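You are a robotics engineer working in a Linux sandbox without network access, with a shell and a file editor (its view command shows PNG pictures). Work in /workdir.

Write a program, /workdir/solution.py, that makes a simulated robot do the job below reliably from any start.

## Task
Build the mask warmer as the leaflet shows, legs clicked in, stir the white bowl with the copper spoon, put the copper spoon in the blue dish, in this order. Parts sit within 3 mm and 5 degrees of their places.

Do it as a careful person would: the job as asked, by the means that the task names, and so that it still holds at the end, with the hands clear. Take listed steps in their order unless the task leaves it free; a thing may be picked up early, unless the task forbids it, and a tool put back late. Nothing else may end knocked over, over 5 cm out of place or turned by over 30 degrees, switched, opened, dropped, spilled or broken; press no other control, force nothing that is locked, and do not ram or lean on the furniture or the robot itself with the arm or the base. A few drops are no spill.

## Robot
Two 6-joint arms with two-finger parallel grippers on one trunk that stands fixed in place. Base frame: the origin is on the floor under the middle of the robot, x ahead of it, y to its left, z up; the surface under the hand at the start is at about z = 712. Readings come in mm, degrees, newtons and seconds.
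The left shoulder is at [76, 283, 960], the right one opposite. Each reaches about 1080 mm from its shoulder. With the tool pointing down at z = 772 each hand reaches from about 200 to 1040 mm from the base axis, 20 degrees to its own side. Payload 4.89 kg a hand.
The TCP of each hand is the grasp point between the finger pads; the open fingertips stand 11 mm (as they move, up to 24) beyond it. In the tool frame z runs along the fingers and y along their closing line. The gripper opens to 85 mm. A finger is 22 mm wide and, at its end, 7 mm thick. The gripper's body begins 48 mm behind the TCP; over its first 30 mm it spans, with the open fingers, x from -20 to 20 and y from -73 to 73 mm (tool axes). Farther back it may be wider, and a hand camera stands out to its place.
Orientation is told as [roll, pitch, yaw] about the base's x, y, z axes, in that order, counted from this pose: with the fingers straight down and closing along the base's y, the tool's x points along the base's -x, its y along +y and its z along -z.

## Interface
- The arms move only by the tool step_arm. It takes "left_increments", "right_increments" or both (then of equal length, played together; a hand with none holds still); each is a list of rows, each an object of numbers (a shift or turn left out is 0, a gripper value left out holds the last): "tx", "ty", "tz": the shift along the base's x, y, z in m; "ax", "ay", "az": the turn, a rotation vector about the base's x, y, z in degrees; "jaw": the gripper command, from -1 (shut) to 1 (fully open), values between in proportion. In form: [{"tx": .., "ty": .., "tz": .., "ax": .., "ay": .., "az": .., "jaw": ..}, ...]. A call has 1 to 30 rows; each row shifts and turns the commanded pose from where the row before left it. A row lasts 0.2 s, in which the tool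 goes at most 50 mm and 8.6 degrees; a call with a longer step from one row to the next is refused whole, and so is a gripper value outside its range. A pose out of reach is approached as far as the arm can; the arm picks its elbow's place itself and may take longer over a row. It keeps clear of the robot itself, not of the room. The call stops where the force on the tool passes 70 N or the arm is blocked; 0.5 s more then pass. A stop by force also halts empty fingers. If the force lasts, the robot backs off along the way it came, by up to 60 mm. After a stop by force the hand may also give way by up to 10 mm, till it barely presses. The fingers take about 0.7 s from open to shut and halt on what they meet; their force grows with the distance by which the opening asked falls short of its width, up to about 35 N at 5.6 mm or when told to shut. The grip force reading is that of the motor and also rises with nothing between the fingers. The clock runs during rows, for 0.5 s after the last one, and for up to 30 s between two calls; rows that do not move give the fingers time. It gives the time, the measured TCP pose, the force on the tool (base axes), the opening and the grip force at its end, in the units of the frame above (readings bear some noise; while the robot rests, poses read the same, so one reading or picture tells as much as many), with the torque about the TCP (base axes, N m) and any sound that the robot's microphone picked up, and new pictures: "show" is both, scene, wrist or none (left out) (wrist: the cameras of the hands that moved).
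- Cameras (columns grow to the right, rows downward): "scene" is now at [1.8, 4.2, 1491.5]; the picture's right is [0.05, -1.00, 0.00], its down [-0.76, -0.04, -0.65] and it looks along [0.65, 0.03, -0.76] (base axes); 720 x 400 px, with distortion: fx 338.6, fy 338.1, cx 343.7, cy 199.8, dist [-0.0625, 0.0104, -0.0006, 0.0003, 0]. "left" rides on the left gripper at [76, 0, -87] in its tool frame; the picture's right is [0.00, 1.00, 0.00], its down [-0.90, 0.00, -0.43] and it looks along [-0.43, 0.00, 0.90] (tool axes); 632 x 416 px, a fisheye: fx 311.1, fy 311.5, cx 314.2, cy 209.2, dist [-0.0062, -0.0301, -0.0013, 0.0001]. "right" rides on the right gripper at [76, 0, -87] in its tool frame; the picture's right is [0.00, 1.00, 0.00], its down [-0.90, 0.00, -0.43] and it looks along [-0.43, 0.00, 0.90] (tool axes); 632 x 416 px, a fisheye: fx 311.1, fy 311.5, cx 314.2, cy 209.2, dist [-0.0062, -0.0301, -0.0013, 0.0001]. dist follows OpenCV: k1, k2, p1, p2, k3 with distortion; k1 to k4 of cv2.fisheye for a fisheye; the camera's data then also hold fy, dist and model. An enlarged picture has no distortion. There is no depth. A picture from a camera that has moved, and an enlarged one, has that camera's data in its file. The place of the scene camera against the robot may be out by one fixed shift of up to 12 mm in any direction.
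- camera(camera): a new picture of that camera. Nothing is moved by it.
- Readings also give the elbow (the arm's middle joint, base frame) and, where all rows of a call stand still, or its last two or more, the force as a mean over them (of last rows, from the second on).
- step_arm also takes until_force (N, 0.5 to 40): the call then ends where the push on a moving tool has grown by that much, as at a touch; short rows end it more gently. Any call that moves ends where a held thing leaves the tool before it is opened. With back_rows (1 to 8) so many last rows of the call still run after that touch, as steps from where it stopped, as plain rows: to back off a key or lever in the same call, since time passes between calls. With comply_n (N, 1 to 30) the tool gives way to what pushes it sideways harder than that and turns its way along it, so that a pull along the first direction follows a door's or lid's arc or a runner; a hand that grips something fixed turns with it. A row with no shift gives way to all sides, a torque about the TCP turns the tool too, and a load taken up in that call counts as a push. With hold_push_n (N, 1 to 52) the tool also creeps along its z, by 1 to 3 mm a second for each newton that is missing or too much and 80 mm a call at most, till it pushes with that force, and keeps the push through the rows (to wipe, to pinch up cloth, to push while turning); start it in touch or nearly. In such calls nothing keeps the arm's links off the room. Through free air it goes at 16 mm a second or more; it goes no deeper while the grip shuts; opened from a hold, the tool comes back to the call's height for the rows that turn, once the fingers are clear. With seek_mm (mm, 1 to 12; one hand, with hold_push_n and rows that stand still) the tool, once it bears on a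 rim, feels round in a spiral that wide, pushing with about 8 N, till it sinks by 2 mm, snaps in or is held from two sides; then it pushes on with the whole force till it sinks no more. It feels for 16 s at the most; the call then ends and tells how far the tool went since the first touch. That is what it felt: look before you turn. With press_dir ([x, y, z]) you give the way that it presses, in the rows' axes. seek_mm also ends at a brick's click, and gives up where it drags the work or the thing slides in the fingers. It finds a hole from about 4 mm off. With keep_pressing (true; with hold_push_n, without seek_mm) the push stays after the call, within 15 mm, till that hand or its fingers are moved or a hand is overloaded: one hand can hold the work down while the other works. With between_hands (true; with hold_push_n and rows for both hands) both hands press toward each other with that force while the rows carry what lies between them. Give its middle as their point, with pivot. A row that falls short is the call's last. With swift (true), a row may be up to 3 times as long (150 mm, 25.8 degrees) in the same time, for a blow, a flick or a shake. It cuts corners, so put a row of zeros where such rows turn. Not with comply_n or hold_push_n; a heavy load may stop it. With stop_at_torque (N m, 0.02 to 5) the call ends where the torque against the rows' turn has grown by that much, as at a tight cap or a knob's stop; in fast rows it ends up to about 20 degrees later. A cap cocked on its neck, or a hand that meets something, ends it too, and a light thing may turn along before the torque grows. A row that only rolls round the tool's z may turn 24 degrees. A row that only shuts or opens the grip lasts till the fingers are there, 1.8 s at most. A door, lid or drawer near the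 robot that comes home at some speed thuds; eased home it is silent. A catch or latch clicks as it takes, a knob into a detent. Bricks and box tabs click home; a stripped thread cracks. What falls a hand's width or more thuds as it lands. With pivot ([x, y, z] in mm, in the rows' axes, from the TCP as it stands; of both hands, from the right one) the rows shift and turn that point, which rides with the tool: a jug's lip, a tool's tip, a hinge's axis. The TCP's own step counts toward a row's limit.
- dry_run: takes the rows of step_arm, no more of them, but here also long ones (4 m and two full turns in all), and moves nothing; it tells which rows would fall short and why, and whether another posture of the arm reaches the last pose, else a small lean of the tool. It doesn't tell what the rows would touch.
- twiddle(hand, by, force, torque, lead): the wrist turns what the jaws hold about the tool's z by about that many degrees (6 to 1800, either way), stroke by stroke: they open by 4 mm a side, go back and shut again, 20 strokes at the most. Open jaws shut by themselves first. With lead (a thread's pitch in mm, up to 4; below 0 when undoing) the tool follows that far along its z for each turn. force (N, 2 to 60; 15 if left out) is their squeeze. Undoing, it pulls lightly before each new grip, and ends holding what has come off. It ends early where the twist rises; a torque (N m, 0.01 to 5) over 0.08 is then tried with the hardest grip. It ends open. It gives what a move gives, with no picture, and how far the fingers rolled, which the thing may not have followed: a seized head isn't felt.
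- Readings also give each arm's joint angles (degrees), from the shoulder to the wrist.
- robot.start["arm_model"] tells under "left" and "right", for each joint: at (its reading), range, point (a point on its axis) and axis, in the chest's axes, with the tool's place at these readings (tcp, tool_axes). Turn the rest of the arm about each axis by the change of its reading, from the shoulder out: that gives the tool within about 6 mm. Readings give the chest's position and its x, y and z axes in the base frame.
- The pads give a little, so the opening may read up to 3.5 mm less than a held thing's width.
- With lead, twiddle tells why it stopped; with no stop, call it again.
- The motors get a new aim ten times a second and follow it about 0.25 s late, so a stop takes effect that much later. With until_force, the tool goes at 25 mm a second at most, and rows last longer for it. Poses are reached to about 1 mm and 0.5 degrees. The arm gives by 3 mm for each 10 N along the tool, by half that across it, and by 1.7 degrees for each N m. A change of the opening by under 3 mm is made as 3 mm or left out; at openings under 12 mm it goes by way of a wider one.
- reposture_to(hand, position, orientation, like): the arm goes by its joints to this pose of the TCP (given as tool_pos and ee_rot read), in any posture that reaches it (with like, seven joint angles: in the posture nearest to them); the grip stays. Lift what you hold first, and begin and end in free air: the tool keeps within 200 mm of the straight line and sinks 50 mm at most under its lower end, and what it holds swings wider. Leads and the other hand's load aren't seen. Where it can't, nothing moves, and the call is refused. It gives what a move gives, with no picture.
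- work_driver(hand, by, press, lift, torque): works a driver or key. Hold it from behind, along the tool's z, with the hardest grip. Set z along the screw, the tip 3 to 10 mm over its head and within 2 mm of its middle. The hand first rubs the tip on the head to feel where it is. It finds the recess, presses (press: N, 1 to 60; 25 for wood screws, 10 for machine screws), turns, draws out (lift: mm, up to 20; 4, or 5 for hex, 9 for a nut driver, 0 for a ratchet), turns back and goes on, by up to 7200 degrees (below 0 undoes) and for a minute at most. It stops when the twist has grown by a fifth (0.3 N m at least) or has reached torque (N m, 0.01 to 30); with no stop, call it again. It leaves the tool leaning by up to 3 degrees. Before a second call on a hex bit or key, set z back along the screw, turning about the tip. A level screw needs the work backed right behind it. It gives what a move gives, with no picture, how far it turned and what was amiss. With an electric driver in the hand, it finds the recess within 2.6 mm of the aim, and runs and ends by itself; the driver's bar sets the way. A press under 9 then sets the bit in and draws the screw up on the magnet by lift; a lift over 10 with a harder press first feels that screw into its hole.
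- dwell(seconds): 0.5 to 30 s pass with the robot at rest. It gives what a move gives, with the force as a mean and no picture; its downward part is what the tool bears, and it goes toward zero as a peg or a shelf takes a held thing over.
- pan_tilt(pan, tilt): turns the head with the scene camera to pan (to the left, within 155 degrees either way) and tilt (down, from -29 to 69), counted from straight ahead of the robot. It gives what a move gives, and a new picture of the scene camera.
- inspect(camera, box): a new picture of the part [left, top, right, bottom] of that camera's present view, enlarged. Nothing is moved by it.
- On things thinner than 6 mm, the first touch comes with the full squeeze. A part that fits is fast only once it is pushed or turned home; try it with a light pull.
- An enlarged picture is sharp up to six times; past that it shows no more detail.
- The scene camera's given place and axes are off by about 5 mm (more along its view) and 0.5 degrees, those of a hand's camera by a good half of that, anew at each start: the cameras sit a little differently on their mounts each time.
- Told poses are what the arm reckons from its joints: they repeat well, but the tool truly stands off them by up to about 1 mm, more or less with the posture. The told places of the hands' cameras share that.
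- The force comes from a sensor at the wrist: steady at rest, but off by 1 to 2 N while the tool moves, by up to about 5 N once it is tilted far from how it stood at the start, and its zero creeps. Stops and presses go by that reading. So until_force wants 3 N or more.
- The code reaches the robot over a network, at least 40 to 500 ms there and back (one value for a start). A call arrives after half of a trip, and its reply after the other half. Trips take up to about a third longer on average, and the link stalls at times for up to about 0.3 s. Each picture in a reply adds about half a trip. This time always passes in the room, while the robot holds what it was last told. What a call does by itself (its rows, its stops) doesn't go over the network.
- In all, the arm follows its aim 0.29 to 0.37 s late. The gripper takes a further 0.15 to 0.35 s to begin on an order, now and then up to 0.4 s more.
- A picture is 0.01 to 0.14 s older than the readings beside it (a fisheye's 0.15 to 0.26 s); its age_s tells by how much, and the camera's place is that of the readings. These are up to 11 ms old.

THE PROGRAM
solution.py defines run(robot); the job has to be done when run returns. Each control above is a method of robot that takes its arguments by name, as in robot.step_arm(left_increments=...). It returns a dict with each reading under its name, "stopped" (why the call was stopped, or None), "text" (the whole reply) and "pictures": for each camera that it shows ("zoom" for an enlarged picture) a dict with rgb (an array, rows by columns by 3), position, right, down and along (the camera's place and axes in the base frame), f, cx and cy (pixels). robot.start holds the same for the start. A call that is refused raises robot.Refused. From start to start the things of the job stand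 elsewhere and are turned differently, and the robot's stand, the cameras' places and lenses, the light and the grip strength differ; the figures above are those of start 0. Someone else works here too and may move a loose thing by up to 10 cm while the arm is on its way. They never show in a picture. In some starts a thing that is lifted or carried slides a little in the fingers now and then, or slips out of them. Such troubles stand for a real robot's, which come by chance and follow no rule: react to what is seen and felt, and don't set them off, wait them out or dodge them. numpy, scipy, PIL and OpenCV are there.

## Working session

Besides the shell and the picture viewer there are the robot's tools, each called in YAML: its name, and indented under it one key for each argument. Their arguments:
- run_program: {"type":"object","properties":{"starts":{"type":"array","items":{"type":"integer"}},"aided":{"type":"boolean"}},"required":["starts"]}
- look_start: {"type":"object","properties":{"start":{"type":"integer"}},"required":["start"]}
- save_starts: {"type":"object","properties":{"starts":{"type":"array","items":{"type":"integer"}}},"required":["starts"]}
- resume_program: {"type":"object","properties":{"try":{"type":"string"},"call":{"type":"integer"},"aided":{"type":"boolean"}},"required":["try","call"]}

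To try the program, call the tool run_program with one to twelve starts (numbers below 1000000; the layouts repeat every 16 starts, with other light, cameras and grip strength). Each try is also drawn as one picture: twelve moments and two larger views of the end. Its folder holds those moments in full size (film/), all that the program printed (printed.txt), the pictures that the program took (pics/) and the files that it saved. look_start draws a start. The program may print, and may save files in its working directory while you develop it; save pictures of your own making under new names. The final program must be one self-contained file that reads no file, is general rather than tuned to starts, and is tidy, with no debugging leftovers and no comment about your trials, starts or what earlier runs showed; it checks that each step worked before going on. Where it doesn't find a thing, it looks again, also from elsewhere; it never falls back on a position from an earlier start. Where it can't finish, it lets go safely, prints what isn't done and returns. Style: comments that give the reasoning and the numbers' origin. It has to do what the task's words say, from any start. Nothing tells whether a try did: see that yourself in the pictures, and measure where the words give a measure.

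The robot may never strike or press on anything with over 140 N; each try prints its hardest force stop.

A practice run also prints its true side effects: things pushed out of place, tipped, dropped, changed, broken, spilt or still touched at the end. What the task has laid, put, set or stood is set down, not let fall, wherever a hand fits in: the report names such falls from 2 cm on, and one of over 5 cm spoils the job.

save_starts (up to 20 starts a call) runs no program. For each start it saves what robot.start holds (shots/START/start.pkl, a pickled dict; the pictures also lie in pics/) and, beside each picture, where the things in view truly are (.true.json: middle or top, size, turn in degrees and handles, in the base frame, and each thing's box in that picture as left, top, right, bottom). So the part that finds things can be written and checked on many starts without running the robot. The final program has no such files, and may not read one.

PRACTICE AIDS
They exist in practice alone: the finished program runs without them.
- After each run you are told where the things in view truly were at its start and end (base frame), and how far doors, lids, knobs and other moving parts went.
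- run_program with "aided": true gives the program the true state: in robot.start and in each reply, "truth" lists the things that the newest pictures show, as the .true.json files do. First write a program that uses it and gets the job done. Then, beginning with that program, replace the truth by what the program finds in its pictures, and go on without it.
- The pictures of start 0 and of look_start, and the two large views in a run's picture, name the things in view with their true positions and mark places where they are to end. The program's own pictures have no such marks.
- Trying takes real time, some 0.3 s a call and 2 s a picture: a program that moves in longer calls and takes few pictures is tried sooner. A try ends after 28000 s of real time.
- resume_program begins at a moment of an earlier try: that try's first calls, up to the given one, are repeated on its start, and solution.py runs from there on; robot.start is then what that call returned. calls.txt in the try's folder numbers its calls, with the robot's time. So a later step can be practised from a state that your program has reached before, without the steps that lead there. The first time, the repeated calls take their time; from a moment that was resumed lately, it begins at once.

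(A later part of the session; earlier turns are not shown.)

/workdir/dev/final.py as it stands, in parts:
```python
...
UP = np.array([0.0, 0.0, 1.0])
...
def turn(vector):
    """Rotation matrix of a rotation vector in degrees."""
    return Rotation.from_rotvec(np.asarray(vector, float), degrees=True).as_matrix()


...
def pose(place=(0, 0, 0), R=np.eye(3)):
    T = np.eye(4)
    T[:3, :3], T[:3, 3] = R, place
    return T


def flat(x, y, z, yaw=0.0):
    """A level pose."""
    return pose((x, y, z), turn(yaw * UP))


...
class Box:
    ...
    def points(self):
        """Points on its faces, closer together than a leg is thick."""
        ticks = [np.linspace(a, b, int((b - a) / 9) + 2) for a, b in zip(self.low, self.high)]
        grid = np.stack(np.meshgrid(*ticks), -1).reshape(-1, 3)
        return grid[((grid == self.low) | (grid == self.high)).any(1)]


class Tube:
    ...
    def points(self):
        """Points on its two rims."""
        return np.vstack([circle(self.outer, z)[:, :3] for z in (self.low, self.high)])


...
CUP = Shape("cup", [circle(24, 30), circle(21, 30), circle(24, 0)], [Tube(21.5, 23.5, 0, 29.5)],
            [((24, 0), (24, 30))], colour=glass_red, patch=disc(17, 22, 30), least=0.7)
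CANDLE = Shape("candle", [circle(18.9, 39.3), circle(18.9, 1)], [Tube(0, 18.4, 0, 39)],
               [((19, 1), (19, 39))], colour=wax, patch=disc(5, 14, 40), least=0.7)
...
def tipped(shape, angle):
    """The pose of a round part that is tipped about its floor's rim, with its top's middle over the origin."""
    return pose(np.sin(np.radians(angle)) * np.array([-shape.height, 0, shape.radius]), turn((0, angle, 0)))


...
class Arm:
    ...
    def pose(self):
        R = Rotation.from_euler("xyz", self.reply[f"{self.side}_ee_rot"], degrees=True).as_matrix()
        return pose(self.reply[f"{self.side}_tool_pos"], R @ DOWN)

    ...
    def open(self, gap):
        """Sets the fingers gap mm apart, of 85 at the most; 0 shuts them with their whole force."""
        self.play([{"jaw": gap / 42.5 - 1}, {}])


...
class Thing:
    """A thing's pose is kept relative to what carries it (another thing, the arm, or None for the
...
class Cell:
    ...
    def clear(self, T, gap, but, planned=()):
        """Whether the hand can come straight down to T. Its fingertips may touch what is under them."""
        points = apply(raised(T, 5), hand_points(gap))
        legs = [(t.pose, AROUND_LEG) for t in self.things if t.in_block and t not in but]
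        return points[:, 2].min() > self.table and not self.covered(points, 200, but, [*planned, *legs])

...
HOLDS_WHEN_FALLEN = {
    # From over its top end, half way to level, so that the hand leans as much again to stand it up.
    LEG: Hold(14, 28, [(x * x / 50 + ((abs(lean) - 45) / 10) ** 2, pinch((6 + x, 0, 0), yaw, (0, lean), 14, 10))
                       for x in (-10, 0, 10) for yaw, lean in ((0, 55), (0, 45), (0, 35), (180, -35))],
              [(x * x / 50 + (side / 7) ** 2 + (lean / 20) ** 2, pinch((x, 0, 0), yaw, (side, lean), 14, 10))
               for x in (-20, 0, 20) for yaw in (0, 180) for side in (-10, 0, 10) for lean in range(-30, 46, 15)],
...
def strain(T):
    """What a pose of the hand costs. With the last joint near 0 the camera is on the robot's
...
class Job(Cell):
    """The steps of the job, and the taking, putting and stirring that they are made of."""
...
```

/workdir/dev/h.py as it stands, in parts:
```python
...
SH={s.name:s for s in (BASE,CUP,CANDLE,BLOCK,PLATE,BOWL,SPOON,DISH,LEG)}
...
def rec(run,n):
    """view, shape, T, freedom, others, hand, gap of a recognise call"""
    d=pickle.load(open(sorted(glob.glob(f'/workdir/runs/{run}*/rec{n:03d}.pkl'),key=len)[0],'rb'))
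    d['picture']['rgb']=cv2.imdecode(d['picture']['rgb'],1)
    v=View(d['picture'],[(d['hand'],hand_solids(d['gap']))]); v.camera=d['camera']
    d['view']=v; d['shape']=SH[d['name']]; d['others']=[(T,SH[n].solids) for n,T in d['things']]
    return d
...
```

```bash
cd /workdir/dev; cat final.py | sed -n 900,1180p
```

```text
        pixels = whole.project([(x, y, self.table) for x in (270, 700, 1150) for y in (-520, 0, 560)])
        size = whole.picture["rgb"].shape[1::-1]
        xs, ys = np.linspace(np.clip(pixels.min(0), 0, size), np.clip(pixels.max(0), 0, size), 3).T.astype(int)
        boxes = [[int(v) for v in (xs[i], ys[j], xs[i + 1], ys[j + 1])] for i in (0, 1) for j in (0, 1)]
        return View(stitched([self.robot.inspect(camera="scene", box=b)["pictures"]["zoom"] for b in boxes]))

    def guesses(self, overview, shape):
        """Where the overview suggests that a thing stands, the likeliest place first."""
        def merit(score, T):
            """The head's camera may be a centimetre off, so the match is judged with the height left free."""
            T = wide_fit([overview], shape, T, FLOATS, enough=0.75)
            return score * agreement([overview], shape, T)[0] * max(0.1, colour_share(overview, shape, T))

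        found = search(overview, shape, np.array([700, 0, self.table]), 480, 2.5 if shape.period else 2, 6)
        merits = [0 if self.covered([shape.middle(T)], 0, ()) else merit(score, T) for score, T in found]
        return [found[i][1] for i in np.argsort(merits)[::-1]]

    def viewpoint(self, point, distance, roll=0):
        """A pose of the hand that shows the point from that distance, leaning no more than the
        reach asks for. With a load the point is looked at beside it, and only the spoon may lean.
        sight is the line from the camera to the point, in the tool's axes."""
        azimuth = posture(pose(point, DOWN))[0]
        if self.load and self.load.shape is not SPOON:
            sight = (-0.1, -np.clip(self.load.local[1, 3] / 130, -0.4, 0.4), 0.92)
            level = turn(heading(self.load.pose[:, 0]) * UP) @ self.load.local[:3, :3].T
            options = [turn(yaw * UP) @ level for yaw in sorted(range(-180, 180, 20), key=abs)]
        else:
            sight = (-0.25, 0.25, 0.93) if self.load else (-0.37, 0, 0.93)
            options = [turn(turn(azimuth * UP) @ (0, -lean, 0)) @ tool(azimuth + roll) for lean in range(0, 50, 5)]
        for R in options:
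            T = pose(point - R @ (distance * np.array(sight) + self.mount[:3, 3]), R)
            T = raised(T, max(0, self.safe_height(T) - T[2, 3]))
            if within_reach(T):
                return T
        raise Trouble("it is out of reach")

    def visit(self, point, radius, distance, roll=0):
        """Goes to look at a point."""
        self.travel(self.viewpoint(point, distance, roll))
        return self.look(point, radius)

    def recognise(self, views, thing, T, freedom, stricter=0.0, **search_options):
        """The thing's pose near T, or None if the pictures don't bear it out."""
        others = self.solids(but=[thing])
        T = wide_fit(views, thing.shape, T, freedom, others, **search_options)
        share, count = agreement(views, thing.shape, T, others)
        return T if count >= FEW and share > thing.shape.least + stricter else None

    def merit(self, views, thing, T):
        """How well the pictures show a thing at T: 0 where another thing is, and 0 for the wrong
        colour, unless nearly all edges agree. (Colours are told against the table, so they are
        less sure on other ground.) What is mostly hidden counts less."""
        shape, others = thing.shape, self.solids(but=[thing])
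        share, count = agreement(views, shape, T, others)
        merit = share * count / (count + FEW)
        coloured = merit > 0.75 or max(colour_share(view, shape, T, others) for view in views) > 0.12
        # The spoon is too thin to have solids, and its handle looks much like a leg that lies.
        handle = shape is LEG and any((abs(apply(inv(t.pose), shape.middle(T))[:2]) < (90, 9)).all()
                                      for t in self.things if t.shape is SPOON)
        return merit if coloured and not handle and not self.covered([shape.middle(T)], 0, [thing]) else 0

    def confirm(self, thing, view=None):
        """Checks from here that a thing is about where it was, and notes its exact place. Its height and lean
        are known better than one picture can tell them, and are doubted only if the outline won't fit otherwise."""
        view = view or self.look(thing.middle, thing.shape.size + 20)
        for freedom in (SLIDES, leans(thing.pose) if thing.in_block else FLOATS):
            T = self.recognise([view], thing, thing.pose, freedom)
            if T is not None:
                thing.seen_at(T)
                return True
        return False

    def spot(self, thing):
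        """Looks for a thing that stands within 35 mm of where it is expected."""
        shape, place = thing.shape, thing.pose[:3, 3]
        view = self.visit(thing.middle, shape.radius + 50, OVER_ALL)
        for _, guess in search(view, shape, place, 35, 1.4, 2):
            T = self.recognise([view], thing, guess, self.standing)
            if T is not None and self.merit([view], thing, T):
                thing.seen_at(raised(T, place[2] - T[2, 3]))
                return True
        return False

    def stations(self, thing):
        """Where to look for a lost thing, how far around, and with what roll of the hand: at its
        last place, then as far as it may have rolled or been moved, then where the head suggests."""
        yield from ((thing.middle[:2], reach, roll) for reach, roll in ((60, 0), (200, 0), (200, 80), (200, -80)))
        if not self.load:
            overview = self.overview()
            for outline, _, _ in landings(thing.shape):
                yield from ((T[:2, 3], 200, 0) for T in self.guesses(overview, outline)[:2])

    def suspects(self, view, thing, point, reach):
        """Poses near a point of the table in which the picture may show the thing: each with the
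        freedom that it has, and a handicap. A pose that is free to tilt always fits a bit better, and
        things come to rest on the table more often than on each other."""
        shape, others = thing.shape, self.solids(but=[thing])
        for outline, rests, levels in landings(shape):
            for level in levels:
                guesses = search(view, outline, np.array([*point, self.table + level]), reach, 1.2 + reach / 250)
                for T in (guess @ rest for _, guess in guesses for rest in rests):
                    ways = [(self.standing, 0), (tumbles(shape, T), 0.12)]
                    for freedom, handicap in ways if shape in LANDINGS else ways[:1]:
                        yield fit([view], shape, T, freedom, others), freedom, handicap + 0.04 * bool(level)

    def seek(self, thing):
        """Finds a thing whichever way it lies. What one picture suggests has to hold from another
        side before the hand goes near. Two near pictures then tell its height and its tilt."""
        shape, tried = thing.shape, []

        def ranked(views, suspects):
            """The suspects that the pictures support, the best first."""
            merits = [(self.merit(views, thing, s[0]) - s[2], s) for s in suspects if s[0] is not None]
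            return [suspect for merit, suspect in sorted(merits, key=lambda m: -m[0]) if merit > 0.3]

        def borne_out(views, suspects):
            """The same, once they have been fitted to these pictures."""
            return ranked(views, [(self.recognise(views, thing, s[0], s[1]), *s[1:]) for s in suspects])

        for point, reach, roll in self.stations(thing):
            view = self.visit(np.array([*point, self.table]), reach + shape.size, OVER_ALL, roll)
            suspects = ranked([view], [s for s in self.suspects(view, thing, point, reach)
                                       if all(norm(shape.middle(s[0]) - place) > 15 for place in tried)])
            if not suspects:
                continue
            tried.append(shape.middle(suspects[0][0]))
            # In a wide picture a small part is some 25 pixels across: too few to tell how it lies.
            view = self.look(tried[-1], shape.size + 45)
            suspects = ranked([view], self.suspects(view, thing, tried[-1][:2], 45))[:4] + suspects
            suspects = [s for s in suspects if norm(shape.middle(s[0]) - tried[-1]) < 50][:12]
            rolls = roll - np.copysign(80, roll), roll
            if not borne_out([self.visit(tried[-1], shape.size + 25, OVER_ALL, rolls[0])], suspects):
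                continue
            views = [self.visit(tried[-1], shape.size + 25, 240, roll) for roll in rolls[not self.calibrated:]]
            for T, _, _ in borne_out(views, suspects):
                if shape not in LANDINGS:
                    return thing.seen_at(raised(T, self.table - T[2, 3]))
                if shape in (LEG, CANDLE) and tilt(T) > 50:
                    T = (foot_first if shape is LEG else wick_last)(views, T)
                return thing.put(T, None)
        raise Trouble(f"the {shape.name} was not found")

    def locate(self, thing):
        """What stands on another thing has moved with it, so that is looked for first, if it can be seen."""
        if not self.load:
            self.arm.open(85)
        if thing.support and thing.shape not in BROAD:
            self.locate(thing.support)
            found = self.confirm(thing) or not thing.doubtful and self.spot(thing)
        else:
            found = not thing.doubtful and self.spot(thing)
        if not found:
            self.seek(thing)
        thing.doubtful = tilt(thing.pose) > 20
        self.ground.append(thing.points[:, :2])

    def calibrate(self, base):
        """The hand's camera sits up to 7 mm off its told place, mostly along its view. Seen with the
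        hand turned three ways, the base is in one place only for the right error of the mount."""
        self.mount_error = np.zeros(6)
        shots = []
        for roll in (-90, 0, 90):
            view = self.visit(apply(base.pose, (0, 0, BASE.height)), 120, 260, roll)
            T = search(view, BASE, base.pose[:3, 3], 30, 1.5, 1)[0][1]
            T = self.recognise([view], base, T, np.diag([10, 10, 6, 0.4, 0.4, 3]))
            if T is None:
                raise Trouble("the base was not where it had been")
            base.seen_at(T)
            shots.append((view.picture, self.arm.pose, edge_matches(view, BASE, base.pose, 1)))
            base.seen_at(flat(*T[:2, 3], self.table, heading(T[:, 0])))

        def residuals(x):
            """x counts in likely errors of the mount and the base. The edges err alike, so count an eighth."""
            self.mount_error = x[:6] * (2, 2, 5, 0.3, 0.3, 0.3)
            T = nudged(base.pose, x[6:] @ SLIDES)
            return np.concatenate([x, *(misses(self.aimed(p, hand), T, m) / 8 for p, hand, m in shots)])

        x = least_squares(residuals, np.zeros(9), loss="soft_l1").x
        if np.percentile(8 * abs(residuals(x)), 80) > 2:
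            raise Trouble("the base moved while it was measured")
        base.seen_at(nudged(base.pose, x[6:] @ SLIDES))
        self.calibrated = True

    def feel_table(self, base):
        """One view can't tell a height from the camera's error along its view, so the shut
        fingertips touch the top of the base, between its recess and its edge."""
        spot = apply(base.pose, (50, 0, BASE.height))
        goal = pose(spot + fingertip(0) * UP, tool(posture(pose(spot, DOWN))[0]))
        self.arm.open(0)
        self.travel(raised(goal, 20))
        if not self.arm.creep(raised(goal, -15), 2, 4):
            raise Trouble("the base was not felt")
        step = self.arm.pose[2, 3] - goal[2, 3]
        self.table += step
        for thing in self.things:
            if not thing.support:
                thing.put(raised(thing.pose, step), None)
        self.arm.move(raised(self.arm.pose, 30))
        self.arm.open(85)


# ------------------------------------------------------------------ grips

def pinch(point, yaw, lean, width, depth=0.0):
    """The hand with the middle of its pads, depth behind the fingertips, over a point. It is raised
    with the lean, so that the lowest corner of the open fingertips, which is about 11 and 16 mm from
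    their middle, is at that point's height."""
    R = tool(yaw, lean)
    tip = np.add(point, abs(R[2, :2]) @ (11, 16) * UP) + depth * (R[:, 2] - R[2, 2] * UP)
    return pose(tip - fingertip(width) * R[:, 2], R)


class Hold:
    """How a part is taken that lies in the pose rest: the opening that shows it is held, the opening
    to come and go with, and the hand's poses, each with a cost. The spare ones only do for moving
    it elsewhere. With feel, the fingertips go down till they touch."""

    def __init__(self, width, gap, grips, spare=(), feel=False, rest=pose()):
        self.width, self.gap, self.feel, self.rest = width, gap, feel, rest
        self.grips, self.spare = ([(cost, inv(rest) @ grip) for cost, grip in some] for some in (grips, spare))


YAWS = range(0, 360, 15)


def round_hold(width, height):
    """Across an upright cylinder, with the fingertips at this height and 12 mm to spare on each side."""
    return Hold(width, width + 24, [((lean / 12) ** 2, pinch((0, 0, height), yaw, (0, lean), width, 8))
                                    for yaw in YAWS for lean in (0, -10, 10, -20, 20, -30)])


def wall_pinch(radius, z, yaw, lean, depth=0.0):
    """Astride a round wall, on the side of the hand's y that the radius's sign gives."""
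    return pinch(turn(yaw * UP) @ (0, radius, z), yaw, lean, 5, depth)


def spoon_hold(rest):
    """By the edges of its handle, where that is wide enough not to roll over. Fingers that point
    toward the spoon's bowl leave less to turn for stirring, and the camera is best on that side,
    where it sees the tip. Close beside the warmer the hand has to lean far to clear the plate."""
    grips = [(cost + (side / 7) ** 2 + ((24 - lean) / 6) ** 2, pinch((-50, 0, 0), yaw, (side, way * lean), 12, 6))
             for cost, yaw, way in ((0, 180, 1), (3, 0, -1)) for side in (-5, 0, 5) for lean in range(0, 37, 6)]
    spare = [((x + 50) / 4 + side ** 2 / 9 + (lean / 20) ** 2, pinch((x, 0, 0), yaw, (side, lean), 12, 6))
             for x in (-50, -30) for yaw in (0, 180) for side in (-5, 0, 5) for lean in range(-30, 61, 10)]
    return Hold(12, 23, grips, spare, feel=True, rest=rest)


HOLDS = {
    # The fingertips end 3 mm over the base once the cup is in its recess, which is 13 mm deep.
    CUP: round_hold(48, 16),
    # Likewise over the cup's rim, which is 26 mm over its floor.
    CANDLE: round_hold(38, 28.5),
    # Low enough for the whole pad to lie on the leg.
    LEG: round_hold(14, 42),
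    # By its ring, away from the corners, where the pins come through. The ring is only 13 mm high,
    # so the fingertips stand on the plate and help to keep it level. It has 16 facets, and the corner
    # between two should lie on the deep side of a leaning pad: that makes the 6 degrees.
    PLATE: Hold(5, 20, [((lean / 10) ** 2, wall_pinch(55.7 * side, 5, yaw + 6 * side * np.sign(lean), (0, lean), 6))
                        for yaw in np.arange(0, 360, 22.5) if yaw % 90 != 45
                        for side in (-1, 1) for lean in range(-21, 22, 7)], feel=True),
    # By its wall, with nearly the whole pad, which keeps the inner fingertip 8 mm over the oil. The wall
    # and the lip flare by 13 degrees; with the fingers at that slant the bowl hangs level.
    BOWL: Hold(7, 30, [((lean / 8) ** 2, wall_pinch(51 * side, 27, yaw, (-13 * side, lean)))
                       for yaw in YAWS for side in (-1, 1) for lean in (0, -10, 10)]),
    SPOON: spoon_hold(pose()),
}
HOLDS_WHEN_FALLEN = {
    # From over its top end, half way to level, so that the hand leans as much again to stand it up.
    LEG: Hold(14, 28, [(x * x / 50 + ((abs(lean) - 45) / 10) ** 2, pinch((6 + x, 0, 0), yaw, (0, lean), 14, 10))
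                       for x in (-10, 0, 10) for yaw, lean in ((0, 55), (0, 45), (0, 35), (180, -35))],
              [(x * x / 50 + (side / 7) ** 2 + (lean / 20) ** 2, pinch((x, 0, 0), yaw, (side, lean), 14, 10))
               for x in (-20, 0, 20) for yaw in (0, 180) for side in (-10, 0, 10) for lean in range(-30, 46, 15)],
              feel=True, rest=ON_ITS_SIDE),
    # Likewise, and with one corner of the pads, which stays over the cup's rim.
    CANDLE: Hold(38, 62, [(((abs(lean) - 45) / 10) ** 2,
                           tipped(CANDLE, 90) @ pinch((0, 0, 28.5), yaw, (0, lean), 38, 10))
                          for yaw, lean in ((0, -35), (0, -45), (0, -55), (180, 55))],
                 [((lean / 20) ** 2, pinch((-20, 0, 10), yaw, (0, lean), 38, 8))
                  for yaw in (0, 180) for lean in range(-30, 46, 15)], rest=tipped(CANDLE, 90)),
    SPOON: spoon_hold(FACE_DOWN),
}
```

```bash
cd /workdir/dev; cat final.py | sed -n 1180,1700p
```

```text
}


def strain(T):
    """What a pose of the hand costs. With the last joint near 0 the camera is on the robot's
    side, away from the leaflet. Reach is best kept to spare, also for coming down from above. If the
    closing line slopes by more than the bowl's wall asks for, the upper finger may land on the part."""
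    _, span, roll = posture(raised(T, 90))
    slope = heading((norm(T[:2, 1]), abs(T[2, 1])))
    cost = (roll / 70) ** 2 + (max(0, span - 765) / 15) ** 2 + (max(0, slope - 15) / 3) ** 2
    return cost if span < 807 and within_reach(T, 10) else np.inf


class Seat:
    """Where a part belongs: the poses that it may have on another thing (None for the table), into
    which it sinks by depth. Within slack of the bottom it may be let go."""

    def __init__(self, support, poses, depth=0, slack=3):
        self.support, self.poses, self.depth, self.slack = support, poses, depth, slack

    def place(self, local):
        return self.support.pose @ local if self.support else local


def turns(x, y, z, step=15):
    """Level poses at one place, all the way round."""
    return [flat(x, y, z, yaw) for yaw in range(0, 360, step)]


# ------------------------------------------------------------------ the job

# Empty fingers shut to nothing; the thinnest thing that they can hold is the spoon's handle, 2 mm.
EMPTY = 1.0
# Enough for a few slips, searches and moves aside to befall one step.
TRIES = 10


class Job(Cell):
    """The steps of the job, and the taking, putting and stirring that they are made of."""

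    def __init__(self, robot):
        super().__init__(robot)
        # Of the thing in hand: its Hold, the pose and support it came from, and the troubles since.
        self.hold, self.origin, self.mishaps = None, None, 0

    # -------------------------------------------------------------- taking

    def plans(self, thing, start, grips, seat, planned=()):
        """The ways to bring a thing from start to a seat, the easiest first: the cost, one of the
        grips, and the thing's pose on the seat."""
        gap = self.hold.gap

        @functools.cache
        def free(index):
            """The fingers reach farther as they shut, so there has to be room for them both ways."""
            return thing is self.load or all(self.clear(start @ grips[index][1], size, [thing, thing.support], planned)
                                             for size in (gap, self.hold.width))

        costs = [cost + (0 if thing is self.load else strain(start @ grip)) for cost, grip in grips]
        ways = [(cost + strain(seat.place(local) @ grips[index][1]), index, local)
                for index, cost in enumerate(costs) if cost < np.inf for local in seat.poses]
        for cost, index, local in sorted(ways, key=lambda way: way[0]):
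            grip = grips[index][1]
            if cost < np.inf and free(index) and self.clear(seat.place(local) @ grip, gap, [thing, seat.support]):
                yield cost, grip, local

    def vacancies(self, thing):
        """Poses in which a thing could lie as it does now, between the places where things have been
        found to stand and at least 20 mm from all others; those with the most room first."""
        ground = Delaunay(np.vstack(self.ground))
        others = KDTree(np.vstack([t.points[:, :2] for t in self.things if t is not thing]))
        rooms = []
        for x, y in itertools.product(*map(np.arange, ground.min_bound, ground.max_bound, (30, 30))):
            for T in turns(x, y, self.table, 30):
                points = apply(T @ self.hold.rest, thing.shape.points[::4])
                if ground.find_simplex(points[:, :2]).min() >= 0:
                    rooms.append((others.query(points[:, :2])[0].min(), T @ self.hold.rest))
        return (T for room, T in sorted(rooms, key=lambda room: -room[0])
                if room > 20 and not self.covered([thing.shape.middle(T)], 200, [thing]))

    def make_room(self, thing, seat, planned=()):
        """Moves a thing that can't be seated from how it lies to where it can, if there is a way."""
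        places = [(cost, T) for T in itertools.islice(self.vacancies(thing), 80)
                  for cost, _, _ in itertools.islice(self.plans(thing, T, self.hold.grips, seat, planned), 1)]
        aside = Seat(None, [T for _, T in sorted(places, key=lambda place: place[0])[:25]])
        for _, grip, place in self.plans(thing, thing.pose, self.hold.grips + self.hold.spare, aside):
            self.pick(thing, grip)
            return self.lay_down(place, None)

    def size_up(self, thing):
        """Finds a thing and chooses the hold for the way it lies."""
        self.locate(thing)
        self.hold = (HOLDS if tilt(thing.pose) < 50 else HOLDS_WHEN_FALLEN).get(thing.shape, HOLDS[thing.shape])

    def take(self, thing, seat):
        """Finds a thing and picks it up with a grip that will do for its seat."""
        if thing.doubtful and thing.shape not in BROAD:
            self.locate(seat.support)
        for _ in range(2):
            self.size_up(thing)
            for _, grip, _ in self.plans(thing, thing.pose, self.hold.grips, seat):
                return self.pick(thing, grip)
            self.make_room(thing, seat)
        raise Trouble(f"there is no room to take the {thing.shape.name}")

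    def make_way(self, spoon, base, rest):
        """A spoon that lies where the finished warmer would keep the hand from it is moved beforehand."""
        if self.load:
            self.lay_down(*self.origin)
        warmer = [(base.pose, WARMER)]
        self.size_up(spoon)
        if not any(self.plans(spoon, spoon.pose, self.hold.grips, rest, warmer)):
            for thing in self.things:
                if thing is not spoon and not thing.support:
                    self.locate(thing)
            self.make_room(spoon, rest, warmer)

    def pick(self, thing, grip):
        """Takes a thing. It may be moved at any time, so it is measured again from just above, and once
        more before the fingers shut. The forces that end the way down lie over the sensor's 2 N of error."""
        arm, hold = self.arm, self.hold
        arm.open(hold.gap)
        lift = thing.top + 15 - apply(thing.pose @ grip, hand_points(hold.gap))[:, 2].min()
        self.travel(raised(thing.pose @ grip, lift))
        # After any trouble from here on it is sought afresh, whichever way it lies.
        support, thing.doubtful = thing.support, True
        if not self.confirm(thing):
            raise Trouble(f"the {thing.shape.name} is no longer there")
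        # The fingers may knock it off what it stands on.
        thing.put(thing.pose, None)
        goal = thing.pose @ grip
        arm.move(raised(goal, lift))
        if not arm.creep(raised(goal, 4 if hold.feel else 0), 4, 7) and hold.feel:
            arm.creep(raised(goal, -4), 1.5, 3.5)
        if not -5 < arm.pose[2, 3] - goal[2, 3] < 3:
            raise Trouble(f"the fingers did not get down around the {thing.shape.name}")
        # From so close the edges of shiny things are poor, but a rough match tells that it is still there.
        # Seen end on, the spoon's place along its length is unsure by some 4 mm.
        view = self.look(thing.middle, thing.shape.size + 20)
        T = self.recognise([view], thing, thing.pose, SLIDES, stricter=-0.15, enough=0)
        if T is not None:
            thing.seen_at(T)
        if T is None or apart(thing.pose @ grip, arm.pose) > (7 if thing.shape is SPOON else 3):
            raise Trouble(f"the {thing.shape.name} is not between the fingers")
        arm.open(0)
        if not self.gripping():
            arm.open(hold.gap)
            raise Trouble(f"the fingers did not shut on the {thing.shape.name}")
        self.origin, self.mishaps = (thing.pose, support), 0
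        thing.put(thing.pose, arm)
        # Shutting has drawn it to the middle between the pads.
        thing.local[1, 3] = inv(grip)[1, 3]
        self.lift(30)

    def lift(self, height):
        """A load that slips on the way up may be left hanging by its rim, and would fall on the way.
        So one that has slid by half the depth of the shallowest grip goes straight back down."""
        self.arm.move(raised(self.arm.pose, height), 6)
        try:
            if self.check_load() > 5:
                raise Trouble(f"the {self.load.shape.name} has slid down in the fingers")
        except Trouble:
            if self.arm.gap > EMPTY:
                self.arm.creep(raised(self.arm.pose, -height), 3, 4)
            self.let_go(*self.origin)
            raise

    def gripping(self):
        """The pads give, so the opening may read up to 3.5 mm short."""
        return -3.5 < self.arm.gap - self.hold.width < 4

    def check_load(self):
        """Measures how the load sits in the fingers, and tells how far it has slid between the pads."""
        thing, hand = self.load, self.arm.pose
        if not self.gripping():
            raise Trouble(f"the {thing.shape.name} has slipped out or turned over")
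        pads = apply(hand, (0, 0, fingertip(self.arm.gap) - 8))
        x, y, z = hand[:3, :3].T
        # It mostly slides downward, or swings about the line between the pads.
        sag = 3 if thing.shape in BROAD else 0.8
        freedom = [(*(size * axis), 0, 0, 0) for size, axis in ((0.6, x), (0.5, y), (2, UP))]
        freedom += [about(thing.pose, pads, axis) for axis in (sag * x, 3 * y, 0.4 * sag * z)]
        if thing.shape is SPOON:
            # From so close its highlights run like its edges, and would lead a needless search astray.
            options = dict(stricter=-0.1, enough=0.5)
        else:
            # The fingers' edges lend support to a pose that it has left, so it is sought all along the pads:
            # downward, and after a failed push upward too.
            rises = range(-32, 33 if self.mishaps else 0, 4)
            options = dict(stricter=0.1, enough=1, leaps=[(0, 0, rise, 0, 0, 0) for rise in rises])
        view = self.look(thing.middle, thing.shape.size + 12)
        T = self.recognise([view], thing, thing.pose, freedom, stride=1, **options)
        if T is None:
            raise Trouble(f"the {thing.shape.name} is not in the fingers as it was taken")
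        if thing.shape is LEG and self.origin[1]:
            T = steadied(thing.pose, T, view)
        slide = norm(apply(T @ inv(thing.pose), pads) - pads)
        thing.put(T, self.arm)
        return slide

    # -------------------------------------------------------------- putting

    def seating(self, seat):
        """The way round in which the load is easiest to seat."""
        for _, _, local in self.plans(self.load, self.load.pose, [(0, inv(self.load.local))], seat):
            return local
        raise Trouble(f"there is no room to put the {self.load.shape.name}")

    def bring(self, seat, local):
        """Carries the load over a pose on its seat, 15 mm above all that stands there, and measures
        both from there. It is brought again if it has turned by more degrees than the seat has slack."""
        for _ in range(4):
            place = seat.place(local)
            top = max(t.top for t in self.things if t is not self.load and apart(t.pose, place) < 80)
            lift = top + 15 - apply(place, self.load.shape.points)[:, 2].min()
            self.travel(raised(place @ inv(self.load.local), lift))
            if not self.confirm(seat.support):
                self.locate(seat.support)
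                continue
            self.check_load()
            if norm(turn_vector(self.load.pose @ inv(seat.place(local)))) < seat.slack:
                return
        raise Trouble(f"the {self.load.shape.name} could not be brought over its place")

    def line_up(self, place, above):
        """Brings the load exactly over a place. The arm's aim goes in steps of a millimetre and
        half a degree, so what the first move leaves is made up in whole millimetres."""
        arm = self.arm
        arm.move(raised(place @ inv(self.load.local), above), 12)
        miss = np.round(0.9 * (place - self.load.pose)[:2, 3])
        if miss.any():
            arm.move(pose((*miss, 0)) @ arm.pose)

    def click_in(self, place):
        """Pushes a leg home. A light push first sinks a foot that is in its hole, which is 11 mm
        deep. Only one that stays high gets the spiral, which from inside would drag the base about.
        A push fit takes 30 N at the most; the last push allows for the friction of a leg that leans."""
        arm = self.arm
        clicked = arm.push(12)
        if not clicked and self.load.pose[2, 3] - place[2, 3] > 6:
            arm.ease_off()
            clicked = arm.push(30, seek_mm=4)
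        for force in (30, 42):
            if not clicked and self.load.pose[2, 3] - place[2, 3] < 6:
                clicked = arm.push(force)
        arm.ease_off()
        if not clicked:
            raise Trouble("the leg did not click")

    def let_go(self, T, support):
        """Opens the fingers, notes that the load is now at T, and draws the fingers up from it."""
        thing = self.load
        self.arm.open(self.hold.gap)
        thing.put(T, support)
        self.arm.move(raised(self.arm.pose, 45), 20)

    def lay_down(self, T, support):
        """Sets the load down by feel."""
        goal = T @ inv(self.load.local)
        self.travel(raised(goal, 40))
        self.arm.creep(raised(goal, -15), 2, 4)
        self.let_go(T, support)

    def set_down(self, seat):
        """Lowers the load into its seat till it touches, and lets go only once it is all the way in."""
        arm, thing = self.arm, self.load
        local = self.seating(seat)
        self.bring(seat, local)
        place = seat.place(local)
        self.line_up(place, seat.depth + 5)
        arm.creep(raised(arm.pose, place[2, 3] - thing.pose[2, 3] - 3), 2, 4)

        def high():
            return thing.pose[2, 3] - place[2, 3] > seat.slack

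        if thing.shape is LEG:
            self.click_in(place)
        elif high():
            # It may only have slid down in the fingers. If not, it is pushed like a leg, but lightly.
            self.check_load()
            for spiral in ({}, dict(seek_mm=4)):
                if high():
                    arm.push(8, **spiral)
                    arm.ease_off()
            if high():
                raise Trouble(f"the {thing.shape.name} did not go into its place")
        self.let_go(place, seat.support)

    def check_seated(self, thing, support):
        """The parts of the warmer have to sit within 3 mm and 5 degrees. A plate that lies low and level
        is on its pins, even if they were reckoned a little off. The spoon has 12 mm of room in its dish,
        and may come to rest rolled over to one side of its round bowl."""
        shape, place = thing.shape, thing.pose
        self.arm.open(85)
        view = self.visit(thing.middle, shape.radius + 40, 230)
        if shape is SPOON:
            freedom, stride = [*SLIDES, about(place, place[:3, 3], 8 * place[:3, 0])], 0.5
        else:
            freedom, stride = np.diag([2, 2, 1, 2, 2, 2 if shape.period else 0]), 1
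        T = self.recognise([view], thing, place, freedom, stride=stride, enough=1)
        if shape is BOWL:
            # It has nearly 3 mm of play. Measured in one picture, it and the plate share the camera's error.
            self.confirm(support, view)
        room, lean = {SPOON: (12, 45), PLATE: (5, 4)}.get(shape, (3, 4))
        if T is None or max(apart(T, support.pose), abs(T - place)[2, 3]) > room or tilt(inv(place) @ T) > lean:
            thing.put(place, None)
            raise Trouble(f"the {shape.name} does not sit in its place")
        thing.put(pose((*T[:2, 3], place[2, 3]), place[:3, :3]), support)
        thing.doubtful = False

    def put(self, thing, seat):
        """Brings a thing to its seat from wherever it is, which may be the hand."""
        if not self.load:
            self.take(thing, seat)
        self.set_down(seat)
        # A leg's click has told that it is home.
        if thing.shape is not LEG:
            self.check_seated(thing, seat.support)

    def put_bowl(self, bowl, ring):
        """The plate has a millimetre of play on its pins, which leaves the bowl 2 mm off the plate's
        middle if it is to be within 3 of the base's too. A second or third try mostly does that."""
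        for _ in range(3):
            self.put(bowl, ring)
            if norm(bowl.local[:2, 3]) < 2:
                break

    # -------------------------------------------------------------- stirring

    def over_oil(self, bowl, roll):
        """Measures the bowl, with the camera looking down past the spoon."""
        for _ in range(3):
            self.travel(self.viewpoint(bowl.middle, 280, roll))
            if self.confirm(bowl):
                return
            self.locate(bowl)
        raise Trouble("the bowl was not seen from above")

    def specks(self, bowl):
        """The share of the oil's middle that is taken up by pale drops that are not mixed in.
        A drop is 0.8 bluer, in logarithms, than the oil around it and under 21 mm wide."""
        middle = apply(bowl.pose, (0, 0, OIL))
        view = self.look(middle, 70)
        ticks = np.arange(-40.0, 41)
        grid = np.stack([*np.meshgrid(ticks, ticks), np.zeros((81, 81))], -1)
        pale = sample(view.logs, view.project(middle + grid)) @ np.float32([-1, 0, 1])
        drops = cv2.morphologyEx(pale, cv2.MORPH_TOPHAT, cv2.getStructuringElement(cv2.MORPH_ELLIPSE, (21, 21)))
        return np.mean(drops[norm(grid, axis=2) < 28] > 0.25)

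    def go_round(self, spoon, bowl, widest):
        """Dips the spoon, stirs in circles of up to this radius, and lifts it out."""
        # Nearly upright, all of the spoon goes round the bowl's middle. Its tip is 4 mm over the
        # bowl's floor, which is 6.5 mm thick, so that it doesn't drag and turn in the fingers.
        upright = pose((3, 0, 10.5), turn((0, 82, 0))) @ pose(-apply(self.hold.rest, SPOON_SIDE[-1])) @ self.hold.rest
        middle = bowl.pose @ self.seating(Seat(bowl, [T @ upright for T in turns(0, 0, 0)])) @ inv(spoon.local)
        self.travel(raised(middle, 75))
        if self.arm.creep(middle, 4, 4):
            raise Trouble("the spoon did not get down into the bowl")
        # The oil mixes only where the spoon passes several times, so the 20 rounds widen from the middle.
        for done in np.arange(1, 241).reshape(10, 24) / 12:
            radii = np.interp(done, (0, 0.5, 11, 19.5, 20), (0, 10, widest, widest, 0))
            if self.gripping():
                self.arm.follow([pose(turn(360 * n * UP) @ (r, 0, 0)) @ middle for r, n in zip(radii, done)])
        self.arm.move(raised(middle, 75), 12)

    def mixed(self, bowl):
        """Unstirred, drops cover a quarter of the oil; under a tenth of that is taken for none.
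        A lamp's reflection looks like a drop, but not from every side."""
        for roll in (0, 50):
            self.over_oil(bowl, roll)
            if self.specks(bowl) < 0.02:
                return True
        return False

    def stir(self, spoon, bowl, ring, rest):
        """Stirs till the oil looks even. The spoon is taken so that it can also be laid on its rest."""
        def centred():
            """Within the ring's play, and a millimetre for the error of a far picture."""
            return bowl.support is ring.support and norm(bowl.local[:2, 3]) < 3.7

        if self.load is not spoon:
            if not centred():
                self.put_bowl(bowl, ring)
            self.locate(rest.support)
            self.take(spoon, rest)
        self.over_oil(bowl, 0)
        # The bowl is 50 mm in radius and the spoon 33 mm wide, which leaves 33 mm to go round in.
        for widest in (25, 29):
            self.check_load()
            self.go_round(spoon, bowl, widest)
            if self.mixed(bowl) and centred():
                return
            if not centred():
                break
        # The spoon may not sit in the fingers as it is reckoned to, so it is taken anew.
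        self.lay_down(*self.origin)
        raise Trouble("the oil is not mixed yet" if centred() else "the bowl has shifted in its ring")

    # -------------------------------------------------------------- the steps

    def survey(self):
        """Takes both arms out of the head's view, and notes roughly where the parts are."""
        self.idle_arm.move(pose(PARK["right"], tool(-30)))
        overview = self.overview()
        self.things = []
        for shape in (BASE, BLOCK, DISH, BOWL, PLATE, CUP, CANDLE, SPOON):
            self.things.append(Thing(shape, self.guesses(overview, shape)[0]))
        block = self.things[1]
        self.things += [Thing(LEG, block.pose @ flat(*slot, 9), block) for slot in SLOTS]

    def measure(self, base):
        """The base is large, flat and sharp-edged, so it serves to measure the table and the camera."""
        self.locate(base)
        self.feel_table(base)
        self.calibrate(base)

    def recover(self):
        """Gets the hand back into free air after a trouble. A grip that has failed twice is given up."""
        self.arm.ease_off()
        if self.load:
            self.arm.open(0)
        if self.load and self.arm.gap < EMPTY:
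            self.load.put(flat(*self.load.middle[:2], self.table), None)
        self.arm.move(raised(self.arm.pose, np.clip(self.safe_height(self.arm.pose) - self.arm.pose[2, 3], 0, 100)), 10)
        self.mishaps += 1
        if self.load and self.mishaps >= 2:
            self.lay_down(*self.origin)

    def attempt(self, task, step):
        """Tries a step till it works, and tells whether it did. A refused call or a picture that upsets
        the arithmetic is met like any other trouble, so that the hand is never just left where it is."""
        for tries in range(TRIES):
            try:
                if tries:
                    self.recover()
                step()
                return True
            except Exception as trouble:
                print(f"Trouble ({task}): {trouble}")
        return False

    def put_leg(self, legs, base, socket):
        """Fills a socket: with a leg that has fallen, if there is one, or else with the nearest."""
        if not any(leg.support is base and norm(leg.local[:2, 3] - socket) < 20 for leg in legs):
            leg = self.load or min((leg for leg in legs if leg.support is not base),
                                   key=lambda leg: (leg.support is not None, norm(leg.pose[:3, 3] - SHOULDER)))
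            self.put(leg, Seat(base, turns(*socket, 9.5), 11))

    def steps(self):
        """The job, in its order. The seats follow from the parts' sizes: the base's recess ends 7 mm over
        its underside, and the legs' shoulders at 86; the floors of the cup, the plate and the dish are
        4, 5 and 3.5 mm thick."""
        base, _, dish, bowl, plate, cup, candle, spoon, *legs = self.things
        ring = Seat(plate, turns(0, 0, 5), 14, slack=6)
        rest = Seat(dish, [T @ face for T in turns(0, 0, 3.5, 180) for face in (pose(), FACE_DOWN)], 12, slack=8)
        # The far legs go in first, so that the hand need not reach over the others.
        sockets = sorted(SOCKETS, key=lambda s: -norm(apply(base.pose, (*s, 0)) - SHOULDER))
        return [("measure the base", lambda: self.measure(base)),
                ("set the cup in the base", lambda: self.put(cup, Seat(base, turns(0, 0, 7), 13))),
                ("set the candle in the cup", lambda: self.put(candle, Seat(cup, turns(0, 0, 4), 26))),
                ("keep the spoon within reach", lambda: self.make_way(spoon, base, rest)),
                *((f"click in leg {n}", functools.partial(self.put_leg, legs, base, socket))
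                  for n, socket in enumerate(sockets, 1)),
                ("lay the plate on the legs", lambda: self.put(plate, Seat(base, turns(0, 0, 86, 90), 12))),
                ("set the bowl in the ring", lambda: self.put_bowl(bowl, ring)),
                ("stir the bowl", lambda: self.stir(spoon, bowl, ring, rest)),
                ("lay the spoon in the dish", lambda: self.put(spoon, rest)),
                ("check that the warmer still stands", lambda: self.check_seated(bowl, plate))]

    def withdraw(self):
        """Sets down what is still in the hand where it came from, and takes the hand away."""
        if self.load:
            self.lay_down(*self.origin)
        self.travel(pose(PARK["left"], tool(0)))


def run(robot):
    job = Job(robot)
    if not job.attempt("survey the table", job.survey):
        print("Not done: the whole job.")
        return
    steps = job.steps()
    while steps and job.attempt(*steps[0]):
        steps.pop(0)
    job.attempt("take the hand away", job.withdraw)
    print("Not done: " + "; ".join(task for task, _ in steps) + "." if steps else "The job is done.")
```

```bash
cd /workdir/dev; cat t43.py; cat t44.py
```

```text
exec(open('h.py').read())
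_p=P
import re
L=open('/workdir/runs/073_start212/log.txt').read().split('DROPPED')[-1]
seen=set(); ims=[]
for m in re.finditer(r'c(\d+)\] #(\d+) borne_out',L):
    if m.group(1) in seen: continue
    seen.add(m.group(1)); d=rec('073_start212',int(m.group(2))); v=d['view']
    if not v.inside(v.project(np.array([652,111,731.])),80): continue
    c=Cell.__new__(Cell); c.table=712.6; c.calibrated=True; c.arm=None
    can=Thing(CANDLE,flat(652,111,712)); can.doubtful=True
    c.things=[Thing(SH[a],T) for a,T in d['things']]+[can]; t=time.time()
    S=list(c.suspects(v,can,np.array([660,100.]),60))
    r=sorted([(c.merit([v],can,s[0])-s[2],i) for i,s in enumerate(S)],reverse=True)[:2]
    print(m.group(2),round(time.time()-t,1),[(round(float(a),2),CANDLE.middle(S[i][0]).round(),S[i][0][:3,2].round(2)) for a,i in r])
    T=wick_last([v],S[r[0][1]][0]); print('   ->',T[:3,2].round(2),agreement([v],CANDLE,T)); ims.append(draw(v,[(CANDLE,T)]))
sheet(ims[:3],3,w=420)
exec(open('h.py').read())
_p=P
import os
R='/workdir/runs/074_start212/'
d=rec('074_start212',136)
fs=sorted(glob.glob(R+'pics/*_left.png')); ims=[]
for f in fs:
    n=int(os.path.basename(f)[:3])
    if n==0: continue
    v=View(pic(f[:-4])); 
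    v.camera=nudged(v.camera,np.r_[v.camera[:3,2]*-3.7,0,0,0])
    c=Cell.__new__(Cell); c.table=712.6; c.calibrated=True; c.arm=None
    can=Thing(CANDLE,flat(652,111,712)); can.doubtful=True
    c.things=[Thing(SH[a],T) for a,T in d['things']]+[can]; t=time.time()
    if v.camera[2,3]<1000: continue
    S=list(c.suspects(v,can,np.array([600,20.]),200))
    r=sorted([(c.merit([v],can,s[0])-s[2],i) for i,s in enumerate(S)],reverse=True)[:3]
    print(n,round(time.time()-t,1),[(round(float(a),2),CANDLE.middle(S[i][0]).round().tolist(),round(tilt(S[i][0]))) for a,i in r])
    ims.append(draw(v,[(CANDLE,S[r[0][1]][0])]))
sheet(ims[-9:],3,w=420)
```

```bash
cd /workdir/dev; cat h.py | head -40; cat > t46.py <<'E'
exec(open('h.py').read())
d=rec('076_start212',162)
class A: gap=85; pose=np.eye(4)
j=Job.__new__(Job); j.table=712.6; j.calibrated=True; j.arm=A()
j.things=[Thing(SH[a],np.array(T)) for a,T in d['things']]
print([(t.shape.name,t.pose[:3,3].round()) for t in j.things])
j.ground=[t.points[:,:2] for t in j.things]
cup=[t for t in j.things if t.shape is CUP][0]
j.things=[t for t in j.things if t.shape is not CANDLE]
P0=flat(611,-32,712.6,0)
for name,yaw in (('wick to bowl',-106),('wick away',74)):
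    T=pose((611,-32,712.6),turn(yaw*UP))@pose((20,0,0))@tipped(CANDLE,90)
    can=Thing(CANDLE,T); can.doubtful=True; j.things.append(can)
    j.hold=HOLDS_WHEN_FALLEN[CANDLE]
    print(name,T[:3,3].round(),T[:3,2].round(2))
    for c,g in j.hold.grips+j.hold.spare:
        G=T@g
        blk=[t.shape.name for t in j.things if t is not can and any(not j.clear(G,s,[u for u in j.things if u is not t]) for s in (62,38))]
        print(round(c,1),G[:3,2].round(2),round(float(strain(G)),1),blk)
    j.things.pop()
E
python t46.py
```

```text
import pickle,glob,json,time,sys
for f in ('p1_geom','p2_shapes','p3_vision','p4_arm','p5_world','p6_job'): exec(open(f'/workdir/dev/{f}.py').read())
np.set_printoptions(suppress=True,linewidth=200,precision=2)
SH={s.name:s for s in (BASE,CUP,CANDLE,BLOCK,PLATE,BOWL,SPOON,DISH,LEG)}
def P(T): return f"({T[0,3]:.1f},{T[1,3]:.1f},{T[2,3]:.1f} y{heading(T[:,0]):.1f} t{tilt(T):.1f})"
def pic(path):
    d=json.load(open(path+'.json')); d['rgb']=cv2.imread(path+'.png')[...,::-1].copy(); return d
def rec(run,n):
    """view, shape, T, freedom, others, hand, gap of a recognise call"""
    d=pickle.load(open(sorted(glob.glob(f'/workdir/runs/{run}*/rec{n:03d}.pkl'),key=len)[0],'rb'))
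    d['picture']['rgb']=cv2.imdecode(d['picture']['rgb'],1)
    v=View(d['picture'],[(d['hand'],hand_solids(d['gap']))]); v.camera=d['camera']
    d['view']=v; d['shape']=SH[d['name']]; d['others']=[(T,SH[n].solids) for n,T in d['things']]
    return d
def draw(v,items,scale=1):
    im=cv2.resize(np.uint8(v.picture['rgb'])[...,::-1],None,fx=scale,fy=scale,interpolation=cv2.INTER_CUBIC).copy()
    for sh,T,*o in items:
        o=o[0] if o else ()
        m=edge_matches(v,sh,T,1.0,o)
        if not len(m[0]): continue
        px=v.project(apply(T,m[0])); ok=m[3]&(abs(((px-m[1])*m[2]).sum(1))<max(1.2,.5/v.pixel(T[:3,3])))
        for p,k in zip(px,ok): cv2.circle(im,tuple(np.int32(((p+.5)*scale-.5)*4)),4,(0,255,0) if k else (255,0,255),-1,cv2.LINE_AA,2)
    return im
def sheet(ims,cols,out='/tmp/a.png',w=None):
    w=w or ims[0].shape[1]
    a=[cv2.resize(i,(w,int(i.shape[0]*w/i.shape[1])),interpolation=cv2.INTER_AREA) for i in ims]; rows=[]
    for i in range(0,len(a),cols):
        r=a[i:i+cols]; h=max(x.shape[0] for x in r)
        rows.append(np.hstack([np.pad(x,((0,h-x.shape[0]),(0,0),(0,0))) for x in r]+[np.zeros((h,w,3),np.uint8)]*(cols-len(r))))
    cv2.imwrite(out,np.vstack(rows))
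[('base', array([733.,  31., 713.])), ('leg block', array([810., 335., 713.])), ('dish', array([ 480., -172.,  713.])), ('bowl', array([ 610., -104.,  713.])), ('plate', array([908., 152., 713.])), ('cup', array([733.,  31., 720.])), ('spoon', array([605., 162., 713.])), ('leg', array([747., 294., 722.])), ('leg', array([789., 321., 722.])), ('leg', array([831., 349., 722.])), ('leg', array([873., 376., 722.]))]
wick to bowl [616. -13. 732.] [-0.28 -0.96  0.  ]
1.0 [ 0.23  0.79 -0.57] 0.4 ['bowl']
0.0 [ 0.19  0.68 -0.71] 0.6 ['bowl']
1.0 [ 0.16  0.55 -0.82] 0.7 ['bowl']
1.0 [ 0.16  0.55 -0.82] 2.9 ['bowl']
2.2 [-0.14 -0.48 -0.87] 1.6 ['bowl']
0.6 [-0.07 -0.25 -0.97] 1.4 ['bowl']
0.0 [ 0.  0. -1.] 1.2 ['bowl']
0.6 [ 0.07  0.25 -0.97] 1.1 ['bowl']
2.2 [ 0.14  0.48 -0.87] 0.9 ['bowl']
5.1 [ 0.19  0.68 -0.71] 0.6 ['bowl']
2.2 [ 0.14  0.48 -0.87] 2.7 ['bowl']
0.6 [ 0.07  0.25 -0.97] 2.4 ['bowl']
0.0 [ 0.  0. -1.] 2.1 ['bowl']
0.6 [-0.07 -0.25 -0.97] 1.9 ['bowl']
2.2 [-0.14 -0.48 -0.87] 1.7 ['bowl']
5.1 [-0.19 -0.68 -0.71] 1.5 ['bowl']
wick away [606. -51. 732.] [0.28 0.96 0.  ]
1.0 [-0.23 -0.79 -0.57] 1.2 []
0.0 [-0.19 -0.68 -0.71] 1.4 []
1.0 [-0.16 -0.55 -0.82] 1.6 []
1.0 [-0.16 -0.55 -0.82] 1.7 []
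2.2 [ 0.14  0.48 -0.87] 2.7 ['bowl']
0.6 [ 0.07  0.25 -0.97] 2.4 ['bowl']
0.0 [ 0.  0. -1.] 2.1 ['bowl']
0.6 [-0.07 -0.25 -0.97] 1.9 ['bowl']
2.2 [-0.14 -0.48 -0.87] 1.7 ['bowl']
5.1 [-0.19 -0.68 -0.71] 1.5 ['bowl']
2.2 [-0.14 -0.48 -0.87] 1.6 ['bowl']
0.6 [-0.07 -0.25 -0.97] 1.4 ['bowl']
0.0 [ 0.  0. -1.] 1.2 ['bowl']
0.6 [ 0.07  0.25 -0.97] 1.1 ['bowl']
2.2 [ 0.14  0.48 -0.87] 0.9 ['bowl']
5.1 [ 0.19  0.68 -0.71] 0.6 ['bowl']
```

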